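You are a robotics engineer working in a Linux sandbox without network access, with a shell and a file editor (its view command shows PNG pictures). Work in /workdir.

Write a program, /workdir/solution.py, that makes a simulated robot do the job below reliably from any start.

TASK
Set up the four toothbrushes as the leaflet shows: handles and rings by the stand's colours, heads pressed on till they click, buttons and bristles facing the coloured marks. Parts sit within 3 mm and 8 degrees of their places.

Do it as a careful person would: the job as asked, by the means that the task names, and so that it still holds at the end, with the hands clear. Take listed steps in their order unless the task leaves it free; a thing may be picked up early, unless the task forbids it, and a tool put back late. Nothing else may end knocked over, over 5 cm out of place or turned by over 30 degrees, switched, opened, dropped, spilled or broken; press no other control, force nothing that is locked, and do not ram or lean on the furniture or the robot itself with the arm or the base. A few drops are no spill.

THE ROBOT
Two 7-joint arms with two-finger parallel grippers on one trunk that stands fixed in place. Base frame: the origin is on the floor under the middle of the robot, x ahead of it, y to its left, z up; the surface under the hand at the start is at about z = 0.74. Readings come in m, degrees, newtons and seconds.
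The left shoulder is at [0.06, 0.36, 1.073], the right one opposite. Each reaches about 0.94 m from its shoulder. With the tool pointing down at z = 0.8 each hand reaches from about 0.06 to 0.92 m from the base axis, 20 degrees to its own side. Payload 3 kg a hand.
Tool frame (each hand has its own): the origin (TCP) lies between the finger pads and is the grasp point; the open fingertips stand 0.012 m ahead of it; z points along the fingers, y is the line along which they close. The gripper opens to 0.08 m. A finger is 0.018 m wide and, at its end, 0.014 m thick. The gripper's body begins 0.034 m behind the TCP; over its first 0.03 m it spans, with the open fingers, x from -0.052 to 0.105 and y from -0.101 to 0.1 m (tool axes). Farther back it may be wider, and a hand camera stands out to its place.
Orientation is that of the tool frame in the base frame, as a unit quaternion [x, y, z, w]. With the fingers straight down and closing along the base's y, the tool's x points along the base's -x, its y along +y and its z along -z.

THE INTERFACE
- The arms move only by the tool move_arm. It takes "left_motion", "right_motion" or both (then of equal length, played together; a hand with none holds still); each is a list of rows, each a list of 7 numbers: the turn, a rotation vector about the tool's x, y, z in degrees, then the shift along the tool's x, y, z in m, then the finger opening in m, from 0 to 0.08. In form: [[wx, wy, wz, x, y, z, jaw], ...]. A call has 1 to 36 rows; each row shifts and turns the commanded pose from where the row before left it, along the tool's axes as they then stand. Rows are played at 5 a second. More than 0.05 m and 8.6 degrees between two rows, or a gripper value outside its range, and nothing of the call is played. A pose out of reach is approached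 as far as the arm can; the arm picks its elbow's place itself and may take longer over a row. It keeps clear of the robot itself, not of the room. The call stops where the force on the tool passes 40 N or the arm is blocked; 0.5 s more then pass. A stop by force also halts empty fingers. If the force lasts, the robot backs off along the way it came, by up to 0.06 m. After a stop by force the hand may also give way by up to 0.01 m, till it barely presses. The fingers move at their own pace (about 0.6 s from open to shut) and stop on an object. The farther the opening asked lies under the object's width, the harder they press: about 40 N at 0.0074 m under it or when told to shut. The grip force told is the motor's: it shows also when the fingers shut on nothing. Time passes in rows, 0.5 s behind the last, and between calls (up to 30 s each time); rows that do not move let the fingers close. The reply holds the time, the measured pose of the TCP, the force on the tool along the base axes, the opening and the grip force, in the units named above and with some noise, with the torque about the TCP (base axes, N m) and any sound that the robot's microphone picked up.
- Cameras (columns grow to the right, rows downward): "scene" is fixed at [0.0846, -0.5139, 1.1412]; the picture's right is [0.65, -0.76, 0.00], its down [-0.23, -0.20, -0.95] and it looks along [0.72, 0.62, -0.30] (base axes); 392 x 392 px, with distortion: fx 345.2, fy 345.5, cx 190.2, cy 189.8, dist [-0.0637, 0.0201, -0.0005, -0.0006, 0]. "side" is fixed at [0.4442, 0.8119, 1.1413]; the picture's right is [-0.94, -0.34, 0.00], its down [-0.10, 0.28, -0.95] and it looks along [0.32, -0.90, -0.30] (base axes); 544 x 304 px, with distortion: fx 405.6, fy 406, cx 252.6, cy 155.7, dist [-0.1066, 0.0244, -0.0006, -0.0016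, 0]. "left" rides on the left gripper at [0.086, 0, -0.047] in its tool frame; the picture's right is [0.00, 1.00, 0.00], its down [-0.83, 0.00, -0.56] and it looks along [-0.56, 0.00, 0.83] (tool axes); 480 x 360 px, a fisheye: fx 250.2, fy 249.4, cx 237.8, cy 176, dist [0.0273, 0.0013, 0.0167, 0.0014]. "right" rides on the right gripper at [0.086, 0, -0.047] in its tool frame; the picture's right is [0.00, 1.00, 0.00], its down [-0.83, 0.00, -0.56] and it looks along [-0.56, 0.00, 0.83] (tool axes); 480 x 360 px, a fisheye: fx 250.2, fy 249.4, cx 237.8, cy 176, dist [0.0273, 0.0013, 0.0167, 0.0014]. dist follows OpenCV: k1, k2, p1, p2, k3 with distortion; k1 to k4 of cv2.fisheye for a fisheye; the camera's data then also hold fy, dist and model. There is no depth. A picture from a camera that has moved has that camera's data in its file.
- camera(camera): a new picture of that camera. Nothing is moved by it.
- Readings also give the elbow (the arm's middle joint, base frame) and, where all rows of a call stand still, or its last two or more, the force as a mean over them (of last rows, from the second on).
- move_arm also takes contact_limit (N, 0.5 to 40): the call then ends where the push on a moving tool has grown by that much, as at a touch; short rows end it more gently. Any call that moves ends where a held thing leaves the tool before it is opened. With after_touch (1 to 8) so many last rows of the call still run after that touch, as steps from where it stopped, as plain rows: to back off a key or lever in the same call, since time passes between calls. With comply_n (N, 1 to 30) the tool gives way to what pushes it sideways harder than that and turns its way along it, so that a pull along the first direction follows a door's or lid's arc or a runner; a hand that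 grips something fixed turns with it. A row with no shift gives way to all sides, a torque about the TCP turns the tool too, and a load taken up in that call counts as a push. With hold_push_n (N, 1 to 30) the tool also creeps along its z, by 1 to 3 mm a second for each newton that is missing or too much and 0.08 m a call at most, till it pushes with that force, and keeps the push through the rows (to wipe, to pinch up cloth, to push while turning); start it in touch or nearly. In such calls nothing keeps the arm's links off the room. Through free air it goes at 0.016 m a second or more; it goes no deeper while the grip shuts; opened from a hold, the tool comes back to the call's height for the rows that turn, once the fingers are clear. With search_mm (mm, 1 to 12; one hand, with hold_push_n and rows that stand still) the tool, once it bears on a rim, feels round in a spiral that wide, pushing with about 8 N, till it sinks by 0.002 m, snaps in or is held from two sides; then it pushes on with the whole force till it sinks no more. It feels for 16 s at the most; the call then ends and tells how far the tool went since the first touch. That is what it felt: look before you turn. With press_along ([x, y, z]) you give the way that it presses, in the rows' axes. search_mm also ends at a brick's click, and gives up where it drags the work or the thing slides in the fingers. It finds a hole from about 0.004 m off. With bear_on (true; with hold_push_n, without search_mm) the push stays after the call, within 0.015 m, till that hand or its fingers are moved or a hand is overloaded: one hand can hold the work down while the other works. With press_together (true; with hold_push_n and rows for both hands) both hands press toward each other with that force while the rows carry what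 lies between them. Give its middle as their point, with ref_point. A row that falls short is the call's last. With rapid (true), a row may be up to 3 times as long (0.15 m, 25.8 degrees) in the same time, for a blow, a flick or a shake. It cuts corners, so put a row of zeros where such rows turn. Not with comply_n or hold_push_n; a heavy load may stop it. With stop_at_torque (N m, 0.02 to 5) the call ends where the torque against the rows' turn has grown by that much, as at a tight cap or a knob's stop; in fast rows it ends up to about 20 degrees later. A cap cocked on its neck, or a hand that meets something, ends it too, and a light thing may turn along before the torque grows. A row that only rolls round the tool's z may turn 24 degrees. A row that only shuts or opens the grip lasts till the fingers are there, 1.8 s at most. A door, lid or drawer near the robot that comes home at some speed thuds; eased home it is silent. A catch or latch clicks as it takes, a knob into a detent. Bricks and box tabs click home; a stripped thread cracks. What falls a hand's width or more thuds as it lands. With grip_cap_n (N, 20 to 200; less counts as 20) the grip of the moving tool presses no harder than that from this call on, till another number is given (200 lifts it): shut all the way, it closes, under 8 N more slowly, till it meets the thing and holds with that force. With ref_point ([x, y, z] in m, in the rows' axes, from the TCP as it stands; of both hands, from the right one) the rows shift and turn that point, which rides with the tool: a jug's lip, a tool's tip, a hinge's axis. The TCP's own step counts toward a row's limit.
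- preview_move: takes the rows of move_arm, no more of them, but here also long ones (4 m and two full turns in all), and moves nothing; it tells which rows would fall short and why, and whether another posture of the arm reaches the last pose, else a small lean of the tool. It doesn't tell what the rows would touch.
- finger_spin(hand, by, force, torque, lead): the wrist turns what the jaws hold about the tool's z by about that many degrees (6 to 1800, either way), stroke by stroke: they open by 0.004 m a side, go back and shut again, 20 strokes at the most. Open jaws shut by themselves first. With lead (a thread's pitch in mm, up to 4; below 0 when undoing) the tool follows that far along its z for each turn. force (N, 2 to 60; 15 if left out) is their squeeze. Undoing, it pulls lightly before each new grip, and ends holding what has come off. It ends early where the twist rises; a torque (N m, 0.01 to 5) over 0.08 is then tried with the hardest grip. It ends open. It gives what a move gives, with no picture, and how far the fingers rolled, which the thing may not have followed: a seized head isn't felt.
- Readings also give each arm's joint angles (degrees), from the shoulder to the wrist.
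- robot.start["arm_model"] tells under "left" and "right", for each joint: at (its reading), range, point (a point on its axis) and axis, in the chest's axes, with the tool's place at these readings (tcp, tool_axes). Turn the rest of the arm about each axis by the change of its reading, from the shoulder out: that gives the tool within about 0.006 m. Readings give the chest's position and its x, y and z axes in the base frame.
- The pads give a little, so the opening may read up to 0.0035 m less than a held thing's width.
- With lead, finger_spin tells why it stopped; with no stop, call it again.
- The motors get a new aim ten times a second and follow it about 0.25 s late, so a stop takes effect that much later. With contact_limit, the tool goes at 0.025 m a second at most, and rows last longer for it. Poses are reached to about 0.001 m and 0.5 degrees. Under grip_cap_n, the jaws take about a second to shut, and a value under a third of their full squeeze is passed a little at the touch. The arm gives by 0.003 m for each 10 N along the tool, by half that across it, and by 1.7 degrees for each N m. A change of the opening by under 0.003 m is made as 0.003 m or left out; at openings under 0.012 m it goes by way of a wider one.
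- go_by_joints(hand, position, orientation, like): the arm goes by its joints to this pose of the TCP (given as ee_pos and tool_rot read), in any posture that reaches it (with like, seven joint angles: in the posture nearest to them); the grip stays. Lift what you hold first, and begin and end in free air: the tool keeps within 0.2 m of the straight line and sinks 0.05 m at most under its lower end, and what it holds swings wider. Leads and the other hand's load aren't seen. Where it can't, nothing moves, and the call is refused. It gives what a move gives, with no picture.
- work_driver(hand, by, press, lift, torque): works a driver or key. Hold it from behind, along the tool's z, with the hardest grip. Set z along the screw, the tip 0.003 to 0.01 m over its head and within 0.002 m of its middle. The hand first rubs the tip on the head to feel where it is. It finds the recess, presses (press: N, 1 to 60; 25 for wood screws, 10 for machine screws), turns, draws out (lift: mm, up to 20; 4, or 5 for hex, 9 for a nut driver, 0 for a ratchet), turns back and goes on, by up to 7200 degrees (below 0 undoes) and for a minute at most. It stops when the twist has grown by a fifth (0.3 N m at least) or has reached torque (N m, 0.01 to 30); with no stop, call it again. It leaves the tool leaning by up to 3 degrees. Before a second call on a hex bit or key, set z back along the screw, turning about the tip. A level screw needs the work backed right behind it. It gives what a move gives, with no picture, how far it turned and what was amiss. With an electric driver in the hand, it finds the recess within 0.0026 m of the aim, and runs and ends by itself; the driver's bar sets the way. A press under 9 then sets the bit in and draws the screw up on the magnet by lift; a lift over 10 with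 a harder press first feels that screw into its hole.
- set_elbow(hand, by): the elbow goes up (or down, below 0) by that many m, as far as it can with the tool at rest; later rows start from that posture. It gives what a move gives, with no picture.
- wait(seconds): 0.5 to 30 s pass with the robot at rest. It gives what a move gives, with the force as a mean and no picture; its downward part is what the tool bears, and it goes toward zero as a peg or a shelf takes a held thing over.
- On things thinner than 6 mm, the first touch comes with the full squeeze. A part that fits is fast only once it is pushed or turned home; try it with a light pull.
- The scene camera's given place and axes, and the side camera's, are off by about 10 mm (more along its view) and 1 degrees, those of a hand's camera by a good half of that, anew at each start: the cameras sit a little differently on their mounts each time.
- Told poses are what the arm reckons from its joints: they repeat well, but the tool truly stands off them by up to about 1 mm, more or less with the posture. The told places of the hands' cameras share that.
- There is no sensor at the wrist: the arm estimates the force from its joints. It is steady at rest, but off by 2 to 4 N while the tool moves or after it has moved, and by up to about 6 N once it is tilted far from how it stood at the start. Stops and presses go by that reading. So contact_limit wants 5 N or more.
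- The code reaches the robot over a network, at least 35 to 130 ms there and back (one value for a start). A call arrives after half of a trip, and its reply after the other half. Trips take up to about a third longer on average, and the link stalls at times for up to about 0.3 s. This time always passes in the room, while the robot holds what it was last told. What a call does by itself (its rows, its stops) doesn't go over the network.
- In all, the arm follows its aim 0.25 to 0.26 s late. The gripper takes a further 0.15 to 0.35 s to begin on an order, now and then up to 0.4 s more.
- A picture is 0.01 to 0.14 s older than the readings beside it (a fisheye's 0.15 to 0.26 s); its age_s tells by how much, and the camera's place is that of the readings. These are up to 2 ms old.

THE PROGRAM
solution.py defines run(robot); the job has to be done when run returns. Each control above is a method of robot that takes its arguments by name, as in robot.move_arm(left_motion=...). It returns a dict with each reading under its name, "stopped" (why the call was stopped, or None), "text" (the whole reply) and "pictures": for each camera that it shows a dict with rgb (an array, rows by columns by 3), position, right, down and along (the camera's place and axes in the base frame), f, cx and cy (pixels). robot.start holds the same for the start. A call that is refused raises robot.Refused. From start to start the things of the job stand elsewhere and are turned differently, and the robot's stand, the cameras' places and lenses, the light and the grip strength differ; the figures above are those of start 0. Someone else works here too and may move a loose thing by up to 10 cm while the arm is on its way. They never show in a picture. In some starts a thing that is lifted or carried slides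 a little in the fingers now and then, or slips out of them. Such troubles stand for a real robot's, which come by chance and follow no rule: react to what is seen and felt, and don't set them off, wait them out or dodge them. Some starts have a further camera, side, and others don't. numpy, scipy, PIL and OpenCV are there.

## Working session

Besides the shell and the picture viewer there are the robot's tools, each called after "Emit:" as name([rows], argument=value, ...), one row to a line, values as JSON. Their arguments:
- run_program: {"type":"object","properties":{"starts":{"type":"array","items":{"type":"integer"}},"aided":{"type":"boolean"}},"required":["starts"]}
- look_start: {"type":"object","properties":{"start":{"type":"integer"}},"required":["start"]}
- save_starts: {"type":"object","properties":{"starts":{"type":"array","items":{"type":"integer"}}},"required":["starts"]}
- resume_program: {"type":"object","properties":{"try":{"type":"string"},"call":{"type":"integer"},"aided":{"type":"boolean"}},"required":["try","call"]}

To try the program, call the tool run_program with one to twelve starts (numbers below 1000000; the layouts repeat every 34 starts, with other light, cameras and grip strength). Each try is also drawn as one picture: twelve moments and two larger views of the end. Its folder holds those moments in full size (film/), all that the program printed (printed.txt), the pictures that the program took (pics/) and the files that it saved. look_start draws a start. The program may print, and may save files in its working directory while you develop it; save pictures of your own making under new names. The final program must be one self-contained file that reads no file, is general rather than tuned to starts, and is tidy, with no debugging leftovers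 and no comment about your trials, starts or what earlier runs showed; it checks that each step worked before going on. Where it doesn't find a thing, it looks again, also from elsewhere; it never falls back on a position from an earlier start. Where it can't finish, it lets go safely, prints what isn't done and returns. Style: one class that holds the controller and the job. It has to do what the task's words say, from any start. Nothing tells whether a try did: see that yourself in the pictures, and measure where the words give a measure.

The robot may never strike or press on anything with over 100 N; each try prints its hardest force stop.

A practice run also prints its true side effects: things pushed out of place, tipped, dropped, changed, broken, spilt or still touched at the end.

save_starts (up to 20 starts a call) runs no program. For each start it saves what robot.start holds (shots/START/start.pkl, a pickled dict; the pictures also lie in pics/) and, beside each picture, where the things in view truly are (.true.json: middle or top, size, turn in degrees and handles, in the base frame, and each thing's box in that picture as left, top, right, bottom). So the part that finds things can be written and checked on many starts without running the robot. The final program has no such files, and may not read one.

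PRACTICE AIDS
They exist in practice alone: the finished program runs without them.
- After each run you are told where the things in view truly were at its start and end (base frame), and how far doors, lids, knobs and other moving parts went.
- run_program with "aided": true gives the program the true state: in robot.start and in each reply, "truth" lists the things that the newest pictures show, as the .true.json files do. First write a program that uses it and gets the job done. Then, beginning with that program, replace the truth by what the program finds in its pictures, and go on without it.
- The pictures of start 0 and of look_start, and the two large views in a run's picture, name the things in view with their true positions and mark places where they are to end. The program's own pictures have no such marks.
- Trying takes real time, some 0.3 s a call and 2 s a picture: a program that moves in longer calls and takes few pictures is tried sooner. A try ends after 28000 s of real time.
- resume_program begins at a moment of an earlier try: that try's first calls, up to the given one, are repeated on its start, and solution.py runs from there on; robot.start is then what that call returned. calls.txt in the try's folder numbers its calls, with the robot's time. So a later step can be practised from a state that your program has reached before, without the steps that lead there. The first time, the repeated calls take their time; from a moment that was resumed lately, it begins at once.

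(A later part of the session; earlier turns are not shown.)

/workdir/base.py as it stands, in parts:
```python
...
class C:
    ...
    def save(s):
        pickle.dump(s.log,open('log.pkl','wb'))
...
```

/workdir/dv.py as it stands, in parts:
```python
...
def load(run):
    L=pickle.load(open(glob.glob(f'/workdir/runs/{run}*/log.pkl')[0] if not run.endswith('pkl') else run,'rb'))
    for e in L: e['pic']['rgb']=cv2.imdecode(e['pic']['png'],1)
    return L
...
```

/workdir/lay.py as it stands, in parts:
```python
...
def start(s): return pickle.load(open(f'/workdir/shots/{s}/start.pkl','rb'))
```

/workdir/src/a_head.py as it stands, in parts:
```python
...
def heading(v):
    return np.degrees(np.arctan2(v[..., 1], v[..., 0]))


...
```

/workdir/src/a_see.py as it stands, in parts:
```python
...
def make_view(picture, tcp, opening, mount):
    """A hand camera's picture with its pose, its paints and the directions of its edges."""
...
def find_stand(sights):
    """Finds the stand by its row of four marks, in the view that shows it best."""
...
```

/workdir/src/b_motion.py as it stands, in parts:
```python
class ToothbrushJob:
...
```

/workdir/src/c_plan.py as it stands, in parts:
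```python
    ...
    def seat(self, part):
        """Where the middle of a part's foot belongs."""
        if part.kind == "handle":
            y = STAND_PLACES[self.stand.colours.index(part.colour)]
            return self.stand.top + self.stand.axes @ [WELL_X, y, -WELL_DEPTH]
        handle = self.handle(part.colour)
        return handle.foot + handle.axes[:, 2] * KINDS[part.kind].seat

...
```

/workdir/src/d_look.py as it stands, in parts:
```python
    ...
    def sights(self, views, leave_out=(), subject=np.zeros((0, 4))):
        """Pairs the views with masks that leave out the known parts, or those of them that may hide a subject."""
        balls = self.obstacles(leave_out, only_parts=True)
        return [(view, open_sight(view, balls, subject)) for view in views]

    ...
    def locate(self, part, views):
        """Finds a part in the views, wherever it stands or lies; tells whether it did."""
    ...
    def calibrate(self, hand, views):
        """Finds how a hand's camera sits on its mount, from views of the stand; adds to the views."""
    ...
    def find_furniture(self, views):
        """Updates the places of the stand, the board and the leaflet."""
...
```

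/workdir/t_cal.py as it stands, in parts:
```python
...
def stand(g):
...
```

```bash
cd /workdir; cat mk.sh src/z_dev.py src/z_way.py src/z_drop.py src/ed.py; ls runs/041_start1016/pics | sed -n '1,6p;300,310p'; cat runs/041_start1016/pics/$(ls runs/041_start1016/pics | grep json | sed -n 20p)
```

```text
#!/bin/bash
cd /workdir/src
cat a_head.py <(echo) a_see.py <(echo; echo; echo) b_motion.py <(echo) c_plan.py <(echo) d_look.py e_job.py $1 | sed "s/__DROPS__/'$2'.split()/" > ../solution.py
[ -z "$1" ] && python - <<'PY'
import re
s=open('/workdir/solution.py').read()
s=re.sub(r'^ *self\.note\(.*\n','',s,flags=re.M)
s=re.sub(r'\n{4,}','\n\n\n',s); s=re.sub(r'\n\n\n(    )',r'\n\n\1',s)
open('/workdir/solution.py','w').write(s.rstrip('\n')+'\n')
PY
python -m pyflakes ../solution.py 2>/dev/null; python -m py_compile ../solution.py


import pickle, traceback
np.set_printoptions(suppress=True,linewidth=200,legacy='1.25')
class Dev(ToothbrushJob):
    log=[]; lines=[]; tag='survey'; T=None; hand='left'
    def say(s,*a): s.lines.append('%4.0f '%s.now['time_s']+' '.join(map(str,a)))
    def look(s,hand):
        s.now=s.robot.wait(seconds=.5); s.hand=hand
        L=s.robot.camera(camera=hand); P=dict(L['pictures'][hand]); P['png']=cv2.imencode('.png',P.pop('rgb'))[1]; s.T=L.get('truth')
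        import sys; tag=sys._getframe(1).f_code.co_name
        s.log.append(dict(tag=tag,cam=hand,pic=P,truth=s.T,mount=s.mount[hand].copy(),now={k:v for k,v in s.now.items() if k not in('pictures','truth','text')},
            state=pickle.dumps((s.stand,s.board,s.parts,s.held))))
        return make_view(L['pictures'][hand], s.now[hand + "_ee_pos"], s.now[hand + "_width"], s.mount[hand])
    def play(s,hand,rows,**o):
        r=super().play(hand,rows,**o); s.heard(); return r
    def heard(s):
        for l in s.now['text'].split('\n'):
            if l.startswith(('heard','out of')) or (l.startswith('stopped') and 'force on the tool changed' not in l): s.say('   !!',l[:150])
    def err(s,part,foot,axes):
        if not s.T: return ''
        n={'handle':f'{part.colour} toothbrush handle','ring':f'{part.colour} marker ring','head':'brush head'}[part.kind]
        T=[t for t in s.T if t['name']==n]
        if not T: return 'unseen'
        c=foot+axes@[.0017*(part.kind=='head'),0,KINDS[part.kind].length/2]
        t=min(T,key=lambda t:np.linalg.norm(t['centre']-c))
        return 'err %s'%((c-t['centre'])*1e3).round(1).tolist()+('' if part.kind=='ring' else ' yaw%+.0f'%wrap(heading(axes[:,0])-t['yaw']+90))+(' TILT %s'%t['tilt'] if t['tilt'] else '')
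    def note(s,tag,*a):
        n=len(s.log)-1; h=s.hand; L=s.now
        if tag in('examine','hold','host'):
            p,f=a[:2]
            if not f.support: return s.say(' ',n,tag,'NO FIT')
            d=Rotation.from_matrix(f.axes@p.axes.T).as_rotvec(degrees=True)
            s.say(' ',n,tag,'sup %.2f'%f.support,'d',((f.foot-p.foot)*1e3).round(1).tolist(),'rot',d.round(1).tolist() if abs(d).max()>.3 else '',s.err(p,f.foot,f.axes),[round(x.support,2) for x in a[2]] if tag=='hold' and f.support<.6 else '')
        elif tag=='well': s.say(' ',n,tag,a[1] and ('sup %.2f'%a[1].support,((a[1].top-s.stand.top)*1e3).round(1).tolist()))
        elif tag=='locate':
            p,f,fs=a
            if fs: s.say(' ',n,'locate',p.colour,p.kind,len(fs),'%.2f'%f.score,*((f.foot.round(3).tolist(),'sup %.2f'%f.support,'hd %.0f up %.2f'%(heading(f.axes[:,0]),f.axes[2,2])) if f.score else ()))
        elif tag=='button': s.say('    button',a[1],'%.2f'%a[2])
        elif tag=='move':
            m=a[0]; g=m.goal; s.hand=m.hand; s.say('MOVE',m.part.colour,m.part.kind,m.hand,'tilt %.0f az %.0f h %.4f'%(np.degrees(np.arctan2(m.R[2,0],-m.R[2,2])),wrap(heading(m.R[:,1])+90),m.height),*(('turn %.0f'%wrap(heading(g.axes[:,0])-heading(m.part.axes[:,0])),'seat' if g.is_seat else 'spare','inplace'*bool(g.in_place)) if g else ('RESCUE open %.3f cost %.1f up %.2f'%(m.opening,m.cost,m.part.axes[2,2]),)),m.part.foot.round(3).tolist())
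        elif tag=='set down': s.say('  setdown',a[1].foot.round(3).tolist(),'up %.2f cost %.1f'%(a[1].axes[2,2],a[1].cost))
        elif tag=='let go': s.say('  letgo',a[0].foot.round(4).tolist(),'up %.2f'%a[0].axes[2,2],'z',L[h+'_ee_pos'][2],'F',L[h+'_force'],'w',L[h+'_width'])
        elif tag in('shut','down','nudged','press','eased'): s.say('  ',tag,*[(np.round(np.array(x)*1e3,1).tolist() if tag in('down','nudged') else x) for x in a[1:]],'z',L[h+'_ee_pos'][2],'F',L[h+'_force'],'w',L[h+'_width'],*(('q',[round(v) for v in L[h+'_joint angles']]) if tag in('shut','down') else ()))
        else: s.say(tag,*a)
    def report(s,tag):
        if s.stand: s.say(tag,' '.join('%s%s:%s'%(p.colour[0],p.kind[:2],'?' if p.foot is None else '%s/%.0f'%(((p.foot-s.seat(p))*1e3).round(1).tolist(),wrap(heading(p.axes[:,0])-heading(s.stand.axes[:,0]))*(p.kind!='ring'))) for p in s.parts if p.foot is None or s.is_seated(p)))
    def inspect(s): super().inspect(); s.report('INSPECT')
    def survey(s): super().survey(); s.report('SURVEY')
    def pick(s,m):
        super().pick(m)
        k=m.part.kind; s.count[k]=s.count.get(k,0)+bool(m.goal and not m.goal.in_place)
        if k in DROPS and s.count[k]==s.when[k] and k not in s.dropped:
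            s.dropped.add(k); h=m.hand; p,R=s.pose(h); u=s.rng.uniform()
            if u>.4:
                g=s.tool_for(m.goal)[0]; f=s.rng.uniform(.1,.9); top=max(p[2],(g[2]+.06 if k!='handle' else 1.07) if f>.5 else p[2]+s.rng.uniform(.02,.1))
                for top in np.arange(top,1.15,.02):
                    to=np.r_[(p+f*(g-p))[:2],top]; q,ok=s.inverse(h,np.linspace(np.r_[p[:2],top],to,8),R)
                    if ok.all() and s.clearance(h,q).min()>.012:
                        s.glide(h,np.r_[p[:2],top]); s.glide(h,to); break
            s.say('DROP',k,s.pose(h)[0].round(3).tolist()); s.set_jaw(h,.05); s.now=s.robot.wait(seconds=1); s.heard()
            s.now['text']+=' left the tool'; s.check_hold()
DROPS=__DROPS__
def run(robot):
    J=Dev(robot); J.rng=np.random.default_rng(int(abs(robot.start['left_ee_pos'][0]*1e4+robot.start['right_ee_pos'][1]*1e7))); J.count={}; J.dropped=set(); J.when={k:J.rng.integers(1,5) for k in KINDS}
    try: J.run()
    except Exception: J.say(traceback.format_exc()); print('CRASH')
    pickle.dump(J.log,open('log.pkl','wb')); open('dev.txt','w').write('\n'.join(J.lines).replace(', ',' ')+'\n')
    print('moves',sum('MOVE' in l for l in J.lines),[l[5:70] for l in J.lines if 'TROUBLE' in l])

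class Spy:
    def __init__(s,r): s.r=r; s.start=r.start; s.Refused=r.Refused; s.J=None
    def __getattr__(s,n): return getattr(s.r,n)
    def go_by_joints(s,**k):
        J=s.J; h=k['hand']; q0=J.joints(h); like=np.radians(k['like'])
        planned=J.clearance(h,np.linspace(q0,like,40)).min()
        out=s.r.go_by_joints(**k)
        q1=np.radians(out[h+'_joint angles']); path=np.linspace(q0,q1,40); p=J.forward(h,path).p; real=J.clearance(h,path).min()
        sag=min(p[0,2],p[-1,2])-p[:,2].min()
        if sag>.04 or real<.018 or abs(q1-like).max()>.35:
            J.say('   GO',h,'held'*bool(J.held),'sag %.3f clear planned %.3f real %.3f qerr %.0f dq %.0f'%(sag,planned,real,np.degrees(abs(q1-like).max()),np.degrees(abs(q1-q0).max())))
        return out
plain=run
def run(robot):
    S=Spy(robot); init=Dev.__init__
    def hook(s,r): init(s,r); S.J=s
    Dev.__init__=hook; plain(S); print('odd ways',[l[8:] for l in Dev.lines if ' GO ' in l])

def exp(s):
    s.survey(); rng=s.rng
    for part in [p for p in s.parts if p.kind==DROPS[0]]*2:
      try:
        if part.foot is None: continue
        m=s.rescue(part)
        if m is None: continue
        s.note('move',m); ToothbrushJob.pick(s,m); h=m.hand; p,R=s.pose(h)
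        if rng.uniform()>.4:
            to=p+[rng.uniform(-.04,.04),-np.sign(p[1])*rng.uniform(0,.1),rng.uniform(.03,.09)]; q,ok=s.inverse(h,np.linspace(np.r_[p[:2],to[2]],to,8),R)
            if ok.all() and s.clearance(h,q).min()>.012: s.glide(h,np.r_[p[:2],to[2]]); s.glide(h,to)
        s.say('DROP',s.pose(h)[0].round(3).tolist()); s.set_jaw(h,.05); s.now=s.robot.wait(seconds=1); s.now['text']+=' left the tool'; s.check_hold()
      except Trouble as t: s.say('dropped',t)
      for attempt in range(7):
        try:
            if s.held: s.set_down()
            s.survey()
            bad=[p for p in s.parts if p.foot is None or not is_upright(p) or (p.kind=='ring' and p.foot[2]>.745 and np.linalg.norm(s.pegs()-p.foot,axis=1).min()>.005)]
            if not bad: s.say('RECOVERED',attempt); print('ok',attempt,end='; '); break
            if bad[0].foot is None: raise Trouble('lost '+label(bad[0]))
            m=s.rescue(bad[0]) or s.clearing(bad[0])
            if not m: s.say('TROUBLE no grasp'); print('nograsp'); return
            s.note('move',m); m.part.setbacks+=attempt>2; ToothbrushJob.pick(s,m)
        except Trouble as t:
            s.say('TROUBLE',t)
            if 'lost' in str(t): return
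      else: print('failed'); return
      for p in s.parts: p.setbacks=0
Dev.work=exp
def sub(f,a,b):
    s=open('/workdir/src/'+f).read(); assert s.count(a)==1,(f,a,s.count(a)); open('/workdir/src/'+f,'w').write(s.replace(a,b))
def between(f,a,z,b):
    "replace from the start of a up to the start of z (None: the end)"
    s=open('/workdir/src/'+f).read(); assert s.count(a)==1,(f,a,s.count(a)); i=s.index(a); j=len(s) if z is None else s.index(z,i+1)
    open('/workdir/src/'+f,'w').write(s[:i]+b+s[j:])
000_left.json
000_left.png
000_right.json
000_right.png
000_scene.json
000_scene.png
1490_right.png
1493_right.json
1493_right.png
1500_left.json
1500_left.png
1503_left.json
1503_left.png
1506_left.json
1506_left.png
1510_right.json
1510_right.png
{"position": [0.8098, -0.2451, 0.9919], "right": [-0.0857, -0.9963, -0.0012], "down": [-0.936, 0.08, 0.3427], "along": [-0.3414, 0.0305, -0.9395], "f": 250.2, "cx": 237.8, "cy": 176.0, "fy": 249.4, "dist": [0.0273, 0.0013, 0.0167, 0.0014], "model": "fisheye", "age_s": 0.186}
```

```bash
cd /workdir; python - <<'E'
import glob,json,re,os
fs=sorted(glob.glob('runs/041_start1016/pics/*.json'),key=lambda f:int(re.match(r'\d+',os.path.basename(f)).group()))
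calls={int(l.split()[0]):l.split()[1:] for l in open('runs/041_start1016/calls.txt')}
for f in fs:
    n=int(re.match(r'\d+',os.path.basename(f)).group()); j=json.load(open(f))
    if 480<n<900: print(os.path.basename(f)[:-5],calls.get(n,['?'])[0],j['position'],j['along'])
E
tail -3 runs/041_start1016/calls.txt
```

```text
486_right 668.2 [0.832, -0.209, 0.8793] [-0.228, -0.0894, -0.9696]
492_right 681.5 [0.8325, -0.2082, 0.9074] [-0.228, -0.0893, -0.9695]
503_left 698.6 [0.4635, 0.4199, 1.1469] [0.5642, 0.0002, -0.8257]
506_left 716.0 [0.464, 0.1013, 1.1465] [0.5637, 0.0005, -0.826]
510_left 723.8 [0.7623, 0.3308, 1.1677] [0.0119, -0.0007, -0.9999]
514_right 727.5 [0.4635, -0.4192, 1.1481] [0.5621, 0.0018, -0.827]
517_right 729.8 [0.4634, -0.1002, 1.1477] [0.5634, 0.0003, -0.8262]
520_right 736.3 [0.7627, -0.3299, 1.1688] [0.0136, 0.0057, -0.9999]
525_left 740.6 [0.6273, 0.1364, 1.0659] [0.6258, -0.3619, -0.691]
529_left 746.2 [0.6199, -0.0232, 1.0665] [0.652, 0.3061, -0.6936]
535_right 756.5 [0.6968, -0.2418, 1.0017] [0.1695, 0.0189, -0.9854]
538_right 759.2 [0.8092, -0.2444, 0.9915] [-0.3424, 0.0312, -0.939]
541_right 762.9 [0.6955, -0.2402, 0.9444] [0.3617, 0.4347, -0.8247]
545_right 769.8 [0.6952, -0.059, 0.9438] [0.3647, -0.4338, -0.8239]
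551_right 778.9 [0.8746, -0.1499, 0.9539] [-0.4887, -0.0001, -0.8724]
563_left 803.0 [0.7728, -0.151, 0.975] [0.2658, -0.0219, -0.9638]
566_left 807.1 [0.7902, -0.1518, 0.9745] [0.2724, -0.0243, -0.9619]
573_left 818.0 [0.7924, -0.1528, 0.865] [0.2662, -0.0217, -0.9637]
577_left 830.0 [0.7913, -0.1533, 0.8938] [0.266, -0.0215, -0.9637]
582_left 834.8 [0.5756, -0.0372, 0.7827] [0.9406, 0.2557, -0.2236]
585_left 842.5 [0.575, -0.0336, 0.784] [0.9489, 0.2311, -0.2149]
599_left 857.4 [0.4636, 0.42, 1.1467] [0.5645, 0.0017, -0.8255]
602_left 862.1 [0.4633, 0.1002, 1.1472] [0.5647, 0.0018, -0.8253]
605_left 867.1 [0.7624, 0.3307, 1.1674] [0.0154, -0.0026, -0.9999]
609_right 874.0 [0.4635, -0.4189, 1.1478] [0.5644, 0.001, -0.8255]
612_right 877.3 [0.4638, -0.0994, 1.1476] [0.5647, 0.0009, -0.8253]
615_right 884.2 [0.7625, -0.3287, 1.1688] [0.0101, -0.0022, -1.0]
621_left 895.6 [0.6267, 0.1367, 1.0662] [0.6271, -0.3603, -0.6905]
624_left 902.5 [0.6202, -0.0236, 1.0661] [0.6521, 0.3091, -0.6922]
630_right 912.5 [0.6972, -0.241, 1.0019] [0.1718, 0.0141, -0.9851]
633_right 916.3 [0.8103, -0.245, 0.9916] [-0.34, 0.0291, -0.94]
640_left 932.8 [0.6727, -0.0095, 0.9265] [-0.0695, 0.0283, -0.9972]
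643_left 940.0 [0.7199, -0.0291, 0.926] [-0.0693, 0.028, -0.9972]
651_left 953.7 [0.719, -0.0302, 0.8745] [-0.0659, 0.0363, -0.9971]
661_left 972.0 [0.4636, 0.4204, 1.1473] [0.5624, 0.0029, -0.8269]
664_left 975.0 [0.4632, 0.0999, 1.1471] [0.5626, 0.0032, -0.8267]
667_left 981.3 [0.7624, 0.3309, 1.1677] [0.0138, -0.0038, -0.9999]
671_right 991.6 [0.4638, -0.4188, 1.1486] [0.5617, -0.0018, -0.8274]
674_right 995.7 [0.4638, -0.0989, 1.148] [0.5616, -0.0021, -0.8274]
678_right 1002.7 [0.7622, -0.3293, 1.1686] [0.0178, 0.0029, -0.9998]
683_left 1015.2 [0.6268, 0.1368, 1.0663] [0.6237, -0.3616, -0.6929]
686_left 1019.8 [0.6198, -0.0233, 1.0665] [0.6536, 0.3046, -0.6929]
692_right 1029.4 [0.6971, -0.2422, 1.0009] [0.1679, 0.0155, -0.9857]
695_right 1032.0 [0.8095, -0.2456, 0.9917] [-0.3408, 0.0276, -0.9397]
704_left 1040.4 [0.6252, 0.0374, 0.9264] [-0.0646, -0.0373, -0.9972]
711_left 1049.3 [0.4633, 0.4205, 1.1471] [0.5647, 0.0024, -0.8254]
714_left 1051.5 [0.4633, 0.1017, 1.1466] [0.5644, 0.0003, -0.8255]
717_left 1054.2 [0.7626, 0.331, 1.1678] [0.0117, -0.0028, -0.9999]
721_right 1058.4 [0.4641, -0.4191, 1.1479] [0.5621, 0.0024, -0.8271]
724_right 1061.3 [0.4642, -0.1007, 1.148] [0.5621, 0.0024, -0.827]
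727_right 1069.3 [0.7629, -0.3296, 1.1687] [0.0112, 0.0009, -0.9999]
733_left 1076.6 [0.6264, 0.1364, 1.0657] [0.6285, -0.3585, -0.6903]
736_left 1079.7 [0.6192, -0.0234, 1.066] [0.6561, 0.3057, -0.6901]
742_right 1091.8 [0.6971, -0.2419, 1.0016] [0.1682, 0.0165, -0.9856]
745_right 1094.2 [0.81, -0.2448, 0.9913] [-0.343, 0.0264, -0.9389]
749_right 1103.1 [0.7979, -0.1885, 0.9313] [-0.2425, -0.0176, -0.97]
752_right 1105.9 [0.8628, -0.1842, 0.9313] [-0.2424, -0.0177, -0.97]
759_right 1119.4 [0.8631, -0.1841, 0.8796] [-0.2428, -0.018, -0.9699]
764_right 1128.7 [0.8613, -0.184, 0.9079] [-0.2429, -0.0181, -0.9699]
769_right 1139.2 [0.7831, 0.0776, 1.0682] [-0.1325, -0.205, -0.9698]
772_right 1146.2 [0.8187, 0.1339, 1.0684] [-0.1265, -0.2058, -0.9704]
780_right 1163.0 [0.8189, 0.1339, 1.0413] [-0.127, -0.2058, -0.9703]
792_right 1181.5 [0.8192, 0.1344, 1.0864] [-0.1333, -0.2097, -0.9687]
801_left 1189.9 [0.6247, 0.0386, 0.9259] [-0.0755, -0.0234, -0.9969]
808_left 1198.1 [0.4637, 0.4204, 1.1467] [0.5603, 0.0011, -0.8282]
811_left 1204.0 [0.4647, 0.1012, 1.1469] [0.5607, 0.0015, -0.828]
815_left 1212.3 [0.7621, 0.3303, 1.1672] [0.0151, -0.0019, -0.9999]
819_right 1220.4 [0.4635, -0.4195, 1.1476] [0.5635, -0.0004, -0.826]
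822_right 1227.4 [0.4638, -0.0989, 1.1479] [0.5612, 0.0015, -0.8277]
825_right 1231.3 [0.7625, -0.3288, 1.1683] [0.0105, 0.0006, -0.9999]
830_left 1240.3 [0.6265, 0.1366, 1.0657] [0.6273, -0.3625, -0.6893]
833_left 1248.8 [0.6196, -0.0232, 1.066] [0.6528, 0.3039, -0.694]
839_right 1259.4 [0.6967, -0.2428, 1.0013] [0.1683, 0.0137, -0.9857]
842_right 1266.1 [0.8105, -0.2448, 0.9915] [-0.3438, 0.0309, -0.9386]
848_right 1278.1 [0.7198, -0.316, 0.9408] [-0.0702, -0.026, -0.9972]
851_right 1282.7 [0.7674, -0.3004, 0.9421] [-0.0684, -0.02, -0.9975]
858_right 1300.0 [0.7681, -0.3004, 0.8889] [-0.0734, -0.0269, -0.997]
863_right 1306.3 [0.7672, -0.3013, 0.918] [-0.0683, -0.02, -0.9975]
872_left 1322.7 [0.4636, 0.4206, 1.1469] [0.565, -0.0006, -0.8252]
875_left 1329.6 [0.4633, 0.1008, 1.1467] [0.565, -0.0001, -0.8251]
878_left 1336.6 [0.7617, 0.3302, 1.1677] [0.0179, -0.0013, -0.9998]
882_right 1341.7 [0.4633, -0.4193, 1.1478] [0.5643, 0.001, -0.8255]
885_right 1348.6 [0.4641, -0.0997, 1.148] [0.5644, 0.0011, -0.8255]
889_right 1359.0 [0.7626, -0.3298, 1.1687] [0.0145, 0.002, -0.9999]
894_left 1363.9 [0.6267, 0.1368, 1.0661] [0.6267, -0.3598, -0.6912]
897_left 1375.1 [0.62, -0.0234, 1.0664] [0.6519, 0.304, -0.6947]
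1667 2840.0 s camera
1668 2845.7 s go_by_joints
1669 2848.9 s go_by_joints
```

```bash
cd /workdir; python - <<'E'
from PIL import Image, ImageDraw
ns=['577_left','582_left','585_left','640_left','643_left','651_left','704_left','801_left','863_right']
W=Image.new('RGB',(1440,1080))
for i,n in enumerate(ns):
    im=Image.open(f'runs/041_start1016/pics/{n}.png').convert('RGB'); ImageDraw.Draw(im).text((5,5),n,fill='yellow'); W.paste(im,(i%3*480,i//3*360))
W.save('v1016.png')
E
```

```text
(no output)
```

View /workdir/v1016.png

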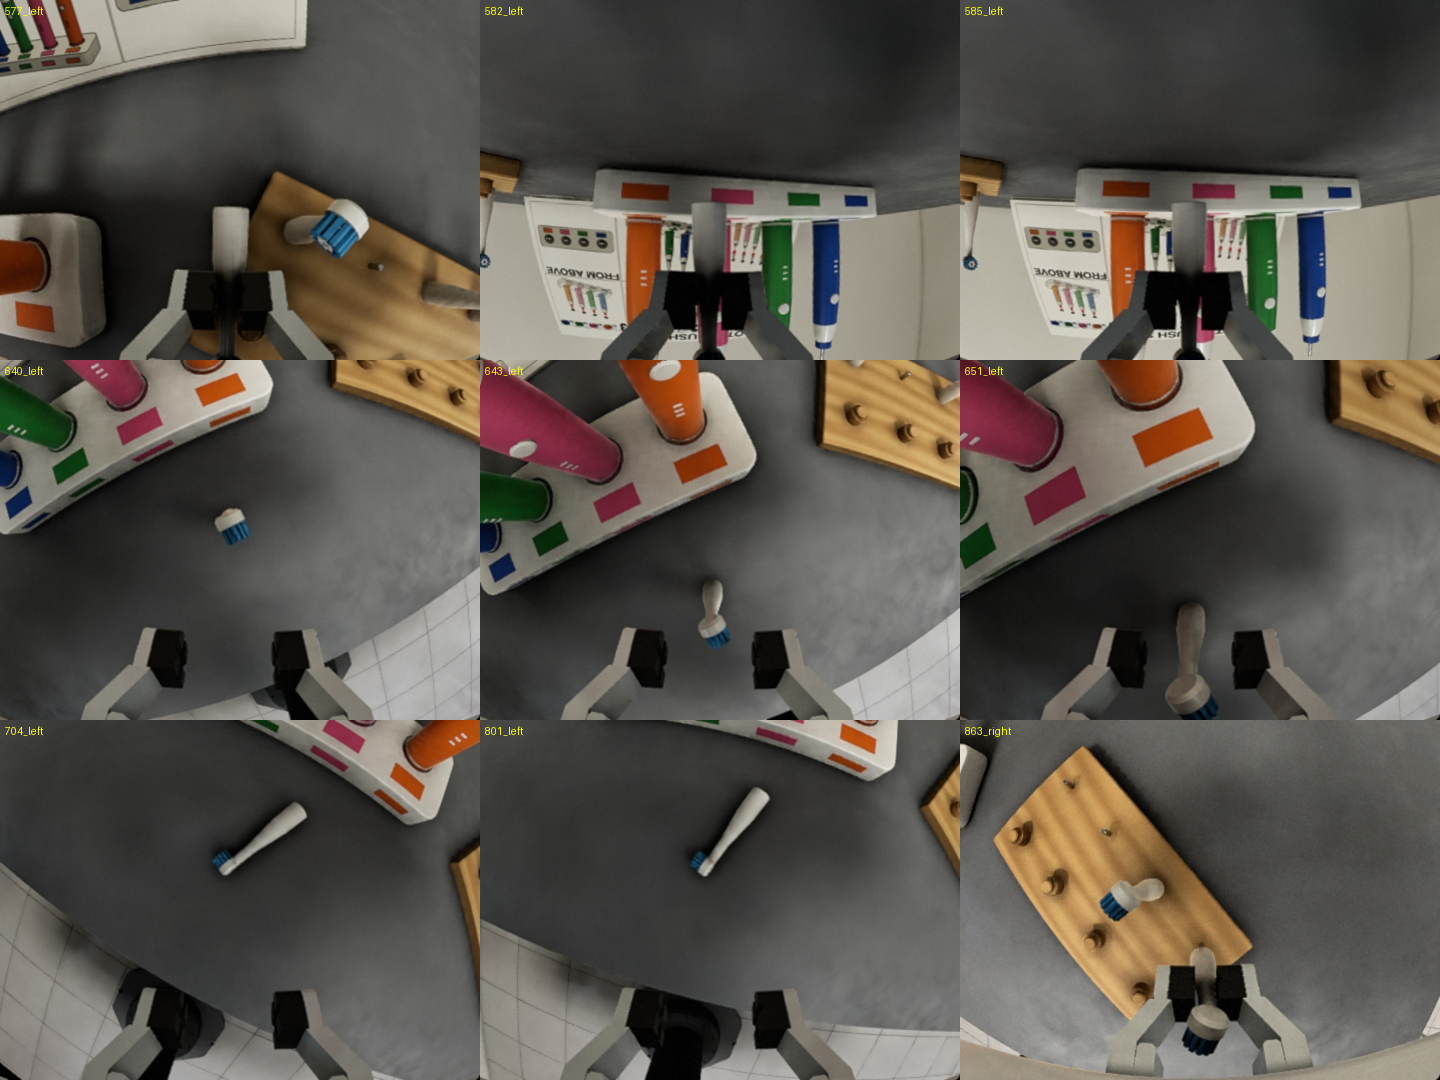

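```bash
cd /workdir; cat src/t_mc.py; cat > src/t_rp.py <<'E'
"""offline replay of saved pictures of a run"""
import sys,glob,json,re,os,pickle,importlib.util,numpy as np
from PIL import Image
np.set_printoptions(suppress=True,precision=4,linewidth=200,legacy='1.25')
def load(path='/workdir/solution.py'):
    sp=importlib.util.spec_from_file_location('S',path); S=importlib.util.module_from_spec(sp); sp.loader.exec_module(S); return S
class Rb:
    Refused=KeyError
    def __init__(s): s.start=pickle.load(open(sorted(glob.glob('/workdir/shots/*/start.pkl'))[0],'rb'))
def views(S,J,run,lo,hi,opening=.08):
    out=[]
    for f in sorted(glob.glob(f'/workdir/runs/{run}/pics/*.json'),key=lambda f:int(re.match(r'\d+',os.path.basename(f)).group())):
        n,h=os.path.basename(f)[:-5].split('_')
        if lo<=int(n)<=hi and h in J.mount:
            P=json.load(open(f)); P['rgb']=np.array(Image.open(f[:-4]+'png').convert('RGB'))
            v=S.make_view(P,[0,0,0],opening,J.mount[h]); v.p=np.array(P['position'])-v.R@S.CAMERA_PLACE; v.hand=h; v.n=int(n); out.append(v)
    return out
def job(S,run):
    J=S.ToothbrushJob(Rb()); J.note=lambda *a:None; J.look_at=lambda *a,**k:[]
    V=views(S,J,run,1,75)
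    for h in S.HANDS:
        v=[x for x in V if x.hand==h][:7]
        J.stand=S.find_stand(J.sights(v[:3])) or J.stand; J.calibrate(h,v)
    J.find_furniture([x for h in S.HANDS for x in [y for y in V if y.hand==h][:7]])
    return J
def seat_all(S,J,heads):
    for p in J.parts:
        if p.kind!='head' or p.colour in heads: p.foot=J.seat(p); p.axes=J.stand.axes; p.clicked=p.kind=='head'
E
cat > src/t_1016.py <<'E'
from t_rp import *
S=load(); run='041_start1016'; J=job(S,run); print(J.calibrated,J.stand.top,J.board.top,S.heading(J.board.axes[:,0]))
seat_all(S,J,['green'])
def note(tag,*a):
    if tag=='locate':
        p,f,fs=a
        if f.score: print('   locate',len(fs),'score %.2f sup %.2f'%(f.score,f.support),f.foot,'up %.2f hd %.0f'%(f.axes[2,2],S.heading(f.axes[:,0])),len(f.sights),[int(v.n) for v,_ in f.sights])
J.note=note
part=[p for p in J.parts if p.kind=='head' and p.colour=='blue'][0]
for lo,hi in((661,695),(711,745),(808,842)):
    V=views(S,J,run,lo,hi)
    for p,ft in zip([p for p in J.parts if p.kind=='head' and p.colour in('pink','orange')],([.746,-.273,.754],[.72,-.317,.754])): p.foot=np.array(ft)
    print(lo,J.locate(part,V))
E
./mk.sh z_exp.py >/dev/null; (cd src; cat a_head.py <(echo) a_see.py <(echo; echo; echo) b_motion.py <(echo) c_plan.py <(echo) d_look.py e_job.py > ../noted.py); ./mk.sh; sed -i "s#S=load()#S=load('/workdir/noted.py')#" src/t_1016.py; cd src; python t_1016.py
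```

```text
from tj import *
def world(J,T):
    heads=[]
    for t in T:
        n=t['name']; c=np.array(t['centre']); A=yawed(t['yaw']-90)
        if 'stand' in n: J.stand=Record(top=np.r_[c[:2],.77],axes=A,size=STAND_SIZE,colours=list(COLOURS))
        elif 'board' in n: J.board=Record(top=np.r_[c[:2],.754],axes=A,size=BOARD_SIZE)
        elif 'leaf' in n:
            B=yawed(t['yaw']+90); J.leaflet=Record(top=np.r_[c[:2],.871]-B[:,0]*.023,axes=B@Rotation.from_euler('y',-62,degrees=True).as_matrix(),size=LEAFLET_SIZE)
        else:
            k='handle' if 'handle' in n else 'ring' if 'ring' in n else 'head'
            f=np.r_[c[:2],t['foot_top_z'][0]]-(A[:,0]*.0023 if k=='head' else 0)
            if k=='head': heads.append((f,A))
            else: p=next(p for p in J.parts if p.kind==k and p.colour==n.split()[0]); p.foot,p.axes=f,A
    for p,(f,A) in zip(J.parts[8:],sorted(heads,key=lambda h:-h[0][1])): p.foot,p.axes=f,A
def seat(J,p): p.foot,p.axes,p.clicked=J.seat(p),J.stand.axes,p.kind=='head'
def play(J,until,out):
    J.inspect=lambda:None
    for it in range(30):
        if until(): return True
        if max(p.setbacks for p in J.parts)>6: return False
        try: m=J.next_move()
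        except Trouble: return False
        if m is None: return True
        p=m.part; riders=J.riders(p)
        if p is J.stranded: J.stranded=None
        if m.goal: g=m.goal; out.append(p.colour[0]+p.kind[:2]+('>' if g.is_seat else '~')); p.foot,p.axes=g.foot,g.axes; p.clicked=g.is_seat and p.kind=='head'
        else:
            p.setbacks+=1; g=next(J.ways_down(J.hold_of(m,m.p,m.R)),None)
            if g is None: out.append('NOWAYDOWN'); return False
            p.foot,p.axes=g.foot.copy(),g.axes
            if p.kind=='ring' and abs(p.axes[2,2])>.5: p.foot[2]=TABLE; p.axes=np.eye(3)
            out.append(p.colour[0]+p.kind[:2]+('^' if is_upright(p) else '_')+'%.0f'%m.cost)
        for r in riders: r.foot=J.seat(r)
    return False
if __name__=='__main__':
  kind=sys.argv[1]; rng=np.random.default_rng(int(sys.argv[3])); ok=0; n=0
  for s in eval(sys.argv[2]):
    J=Off(); world(J,truth(s)); out=[]; t0=time.time(); rng=np.random.default_rng(s+100*int(sys.argv[3]))
    if kind=='none':
        r=play(J,lambda:False,out); print(s,r,len(out),' '.join(o for o in out if '>' not in o),'%.0fs'%(time.time()-t0),flush=True); continue
    k=list(KINDS).index(kind); order=[J.parts[4*k+i] for i in rng.permutation(4)]; i=rng.integers(4); p=order[i]
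    for q in J.parts[:4*k]+order[:i]: seat(J,q)
    f=max(0,rng.uniform(-1,1)); c0=p.foot+f*(J.seat(p)-p.foot); L=KINDS[kind].length; balls=J.obstacles([p])
    for tries in range(10000):
        c=c0+(1+tries/300)*rng.normal(size=3)*[1,1,0]*{'handle':.06,'ring':.025,'head':.035}[kind]
        A=np.eye(3) if kind=='ring' else Rotation.from_euler('ZYZ',[rng.uniform(0,360),90,rng.choice([90,-90])],degrees=True).as_matrix()
        c[2]=J.ground(c)+(.004 if kind=='ring' else KINDS[kind].profile[0][1]+.0005); b=part_balls(kind,c-A[:,2]*L/2,A)
        hi=balls[balls[:,2]+balls[:,3]>c[2]]
        if (np.linalg.norm(b[:,None,:3]-hi[:,:3],axis=2)-b[:,3:]-hi[:,3]).min()>-.001 and J.ground(b[:,:3]).max()<=J.ground(c) and not covers(J.leaflet,c): break
    p.foot,p.axes=c-A[:,2]*L/2,A
    r=play(J,lambda:J.is_done(p),out); ok+=r; n+=1
    if not r: pickle.dump((J.stand,J.board,J.leaflet,J.parts,[q is p for q in J.parts].index(True)),open(f'/tmp/f_{kind}{s}.pkl','wb'))
    if not r or len(out)>9: print(s,'ok ' if r else 'FAIL',p.colour[0],((c-J.stand.top)@J.stand.axes).round(3),'hd %.0f'%heading(A[:,2]),' '.join(out),'%.0fs'%(time.time()-t0),flush=True)
  print(ok,n)
{'left', 'right'} [0.7766 0.0506 0.77  ] [ 0.7344 -0.2383  0.754 ] 148.41009227845987
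   locate 36 score 0.86 sup 0.86 [ 0.7986 -0.1884  0.754 ] up 1.00 hd 129 2 [692, 695]
661 True
   locate 4 score 0.86 sup 0.86 [ 0.7986 -0.1883  0.754 ] up 1.00 hd 129 2 [742, 745]
711 True
   locate 36 score 0.55 sup 0.55 [0.628 0.032 0.74 ] up 1.00 hd 66 1 [833]
808 True
```

```bash
cd /workdir; python - <<'E'
import glob,json,re,os
from PIL import Image, ImageDraw
run='runs/041_start1017'
fs=sorted(glob.glob(run+'/pics/*.json'),key=lambda f:int(re.match(r'\d+',os.path.basename(f)).group()))
L=[(os.path.basename(f)[:-5],json.load(open(f))['position']) for f in fs]
idx=[i for i,(n,p) in enumerate(L) if abs(p[0]-.4635)<.004 and abs(p[1]-.42)<.005]
print([(L[i-2],L[i-1]) for i in idx[1:]])
ns=[L[j][0] for i in idx[1:] for j in (i-2,i-1)]
W=Image.new('RGB',(1440,720))
for i,n in enumerate(ns):
    im=Image.open(f'{run}/pics/{n}.png').convert('RGB'); ImageDraw.Draw(im).text((5,5),n,fill='yellow'); W.paste(im,(i//2*480,i%2*360))
W.save('v1017.png')
E
```

```text
[(('322_right', [0.7239, -0.2401, 0.8973]), ('330_right', [0.7238, -0.2401, 0.8477])), (('423_right', [0.7226, -0.2381, 0.899]), ('430_right', [0.7232, -0.2393, 0.8487])), (('478_right', [0.7243, -0.2389, 0.8975]), ('485_right', [0.7233, -0.2389, 0.8481]))]
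```

View /workdir/v1017.png

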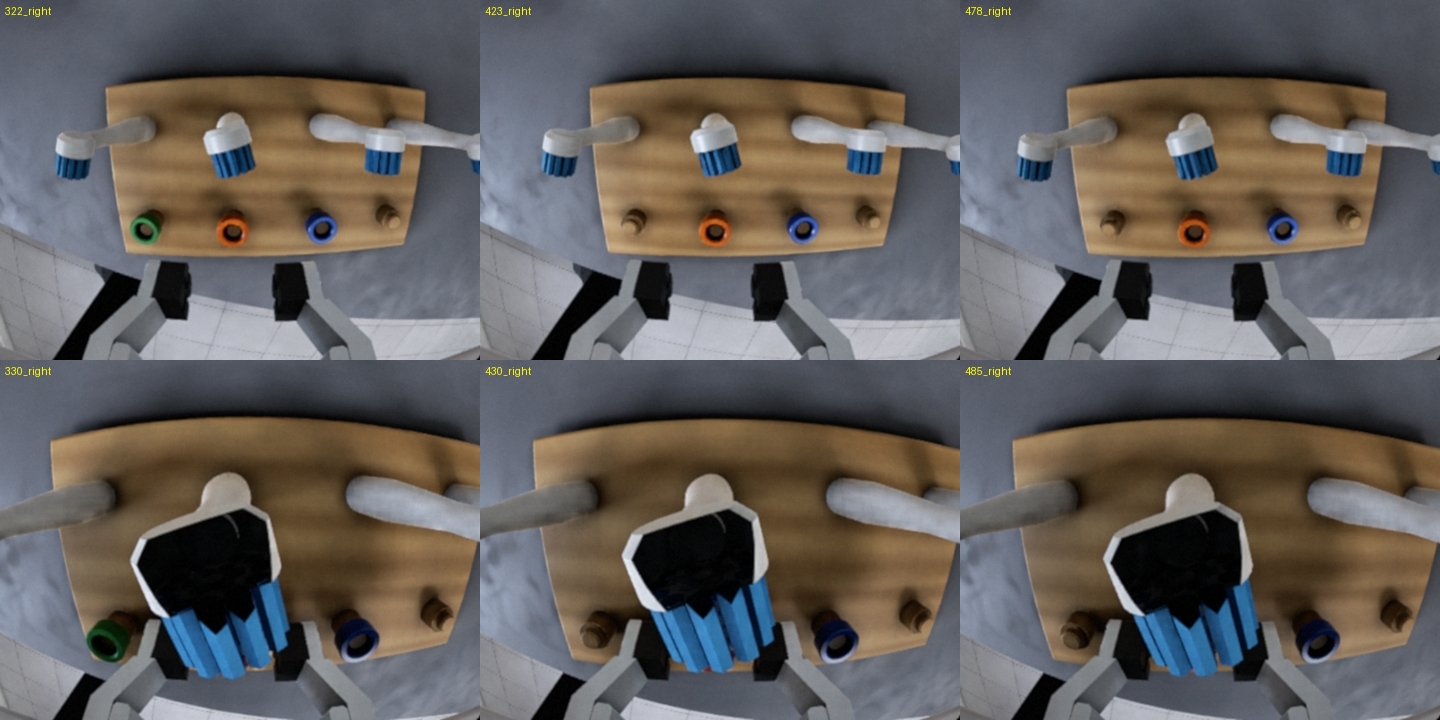

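```bash
cd /workdir/src; cat tj.py | head -30; nproc; cp -r /workdir/src /workdir/old/src_v5; (for k in 1 2 3 4; do timeout 560 python t_mc.py head "range(34)" $k > /tmp/mc_old_$k.txt 2>&1 & done; wait); tail -n 12 /tmp/mc_old_*.txt
```

```text
import sys,time,pickle,glob; sys.path.insert(0,'/workdir')
exec(''.join(open('/workdir/src/'+f).read()+'\n' for f in ('a_head.py','a_see.py','b_motion.py','c_plan.py','d_look.py','e_job.py')))
from dv import load
from mont import mont
from lay import start,truth
np.set_printoptions(suppress=True,linewidth=200,precision=4,legacy='1.25')
exec(open('/workdir/src/tl.py').read().split("precision=4)\n")[1])
class Off(ToothbrushJob):
    verbose=0
    def __init__(s): super().__init__(Record(start=start(0),Refused=KeyError)); s.notes={}
    def look_at(s,*a): return []
    def note(s,tag,part,*a):
        if tag=='locate':
            fit,fits=a; far=[f.score for f in fits if f.score and (np.linalg.norm(f.foot-fit.foot)>.008)]
            s.notes.setdefault(id(part),[]).append(f"{fit.score:.2f}({getattr(fit,'paint',0):.2f})/{max(far,default=0):.2f}")
        if tag=='button': s.notes[id(part)].append(f'b{a[1]:.2f}')
def errs(J,T):
    out=[]
    for p in J.parts:
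        if p.foot is None: out.append(f'{p.colour} {p.kind} MISSING {J.notes.get(id(p))}'); continue
        c=[tpose(t) for t in T if tpose(t)[0]==p.kind and (p.kind=='head' or p.colour in t['name'])]; c=min(c,key=lambda x:np.linalg.norm(x[1]-p.foot))
        out.append(f"{p.colour[0]}{p.kind[:2]} {np.linalg.norm(p.foot-c[1])*1e3:.1f}"+(f" {wrap(heading(p.axes[:,0])-heading(c[2][:,0])):+.0f}d" if p.kind!='ring' else '')+' '+' '.join(J.notes.get(id(p),[])))
    return out
def setup(run):
    L=load(run); J=Off(); views(L,J.mount); V={h:[e['v'] for e in L if e['cam']==h and e['tag']=='survey'] for h in HANDS}
    J.stand=max(filter(None,map(find_stand,J.sights(V['left'][:3]))),key=lambda s:s.support)
    for h in HANDS: J.calibrate(h,V[h][:7])
    return L,J,V
2
==> /tmp/mc_old_1.txt <==
1 FAIL g [0.007 0.111 0.007] hd -47 NOWAYDOWN 1s
2 FAIL b [ 0.161  0.114 -0.023] hd -157  1s
8 FAIL b [-0.003  0.224 -0.023] hd -38 ohe> phe~ phe> ghe> 8s
12 FAIL b [ 0.038 -0.05   0.007] hd -64  1s
16 FAIL p [ 0.063  0.049 -0.023] hd 96 ghe> ohe> bhe> 7s
29 FAIL g [-0.009  0.01   0.007] hd -32 ohe> phe> bhe> 3s
30 FAIL o [ 0.119  0.385 -0.023] hd 173 phe> ghe> bhe> 3s
27 34

==> /tmp/mc_old_2.txt <==
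6 FAIL g [-0.026 -0.051  0.007] hd 179 bhe> ohe> 4s
18 FAIL p [ 0.036  0.138 -0.023] hd 145 bhe> 4s
20 FAIL g [-0.056  0.142 -0.023] hd -143 phe> bhe> 5s
25 FAIL p [0.025 0.036 0.007] hd 144 bhe> ohe> pha^2 phe^4 pha^1 pha^1 pha^1 pha^1 pha^2 pha^1 34s
26 FAIL o [ 0.031  0.148 -0.023] hd 165 bhe> 1s
30 FAIL o [-0.038  0.149 -0.023] hd -4 bhe> 1s
28 34

==> /tmp/mc_old_3.txt <==
1 FAIL g [-0.022  0.013  0.007] hd -16 ohe> phe> 4s
8 FAIL p [0.024 0.094 0.007] hd 144 ghe> 3s
16 FAIL b [-0.034 -0.042  0.007] hd -39 ohe> phe> ghe> 6s
17 FAIL b [-0.037  0.039  0.007] hd 59 ohe> ghe> phe> 7s
18 FAIL b [-0.015 -0.064  0.007] hd 166  2s
22 FAIL b [-0.013  0.162 -0.023] hd -55 ohe> phe> ghe> 7s
23 FAIL p [-0.033  0.005  0.007] hd -23  1s
26 FAIL p [ 0.034  0.132 -0.023] hd 164 bhe> 3s
27 FAIL g [ 0.09   0.128 -0.009] hd -28 bhe> ohe> phe> 7s
30 FAIL g [-0.03   0.061  0.007] hd 0  1s
33 FAIL b [ 0.045  0.119 -0.023] hd -65  1s
23 34

==> /tmp/mc_old_4.txt <==
0 FAIL g [ 0.006 -0.052  0.007] hd -144 ohe> gha^2 ghe^4 gha^1 gha^1 gha^1 gha^1 gha^1 gha^1 27s
3 FAIL b [-0.062  0.155 -0.023] hd 3  1s
8 FAIL o [ 0.039  0.426 -0.023] hd -123  1s
10 FAIL g [-0.025  0.096  0.007] hd -146  1s
11 FAIL p [-0.    -0.049  0.007] hd -144  1s
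15 FAIL b [-0.083  0.034 -0.023] hd 140 ghe~ phe> ghe> 6s
20 FAIL b [ 0.004 -0.056  0.007] hd 158  1s
25 FAIL p [ 0.046  0.284 -0.023] hd 119 bhe> ohe> ghe> 8s
30 FAIL p [-0.037  0.027  0.007] hd 102 bhe> 3s
25 34
```

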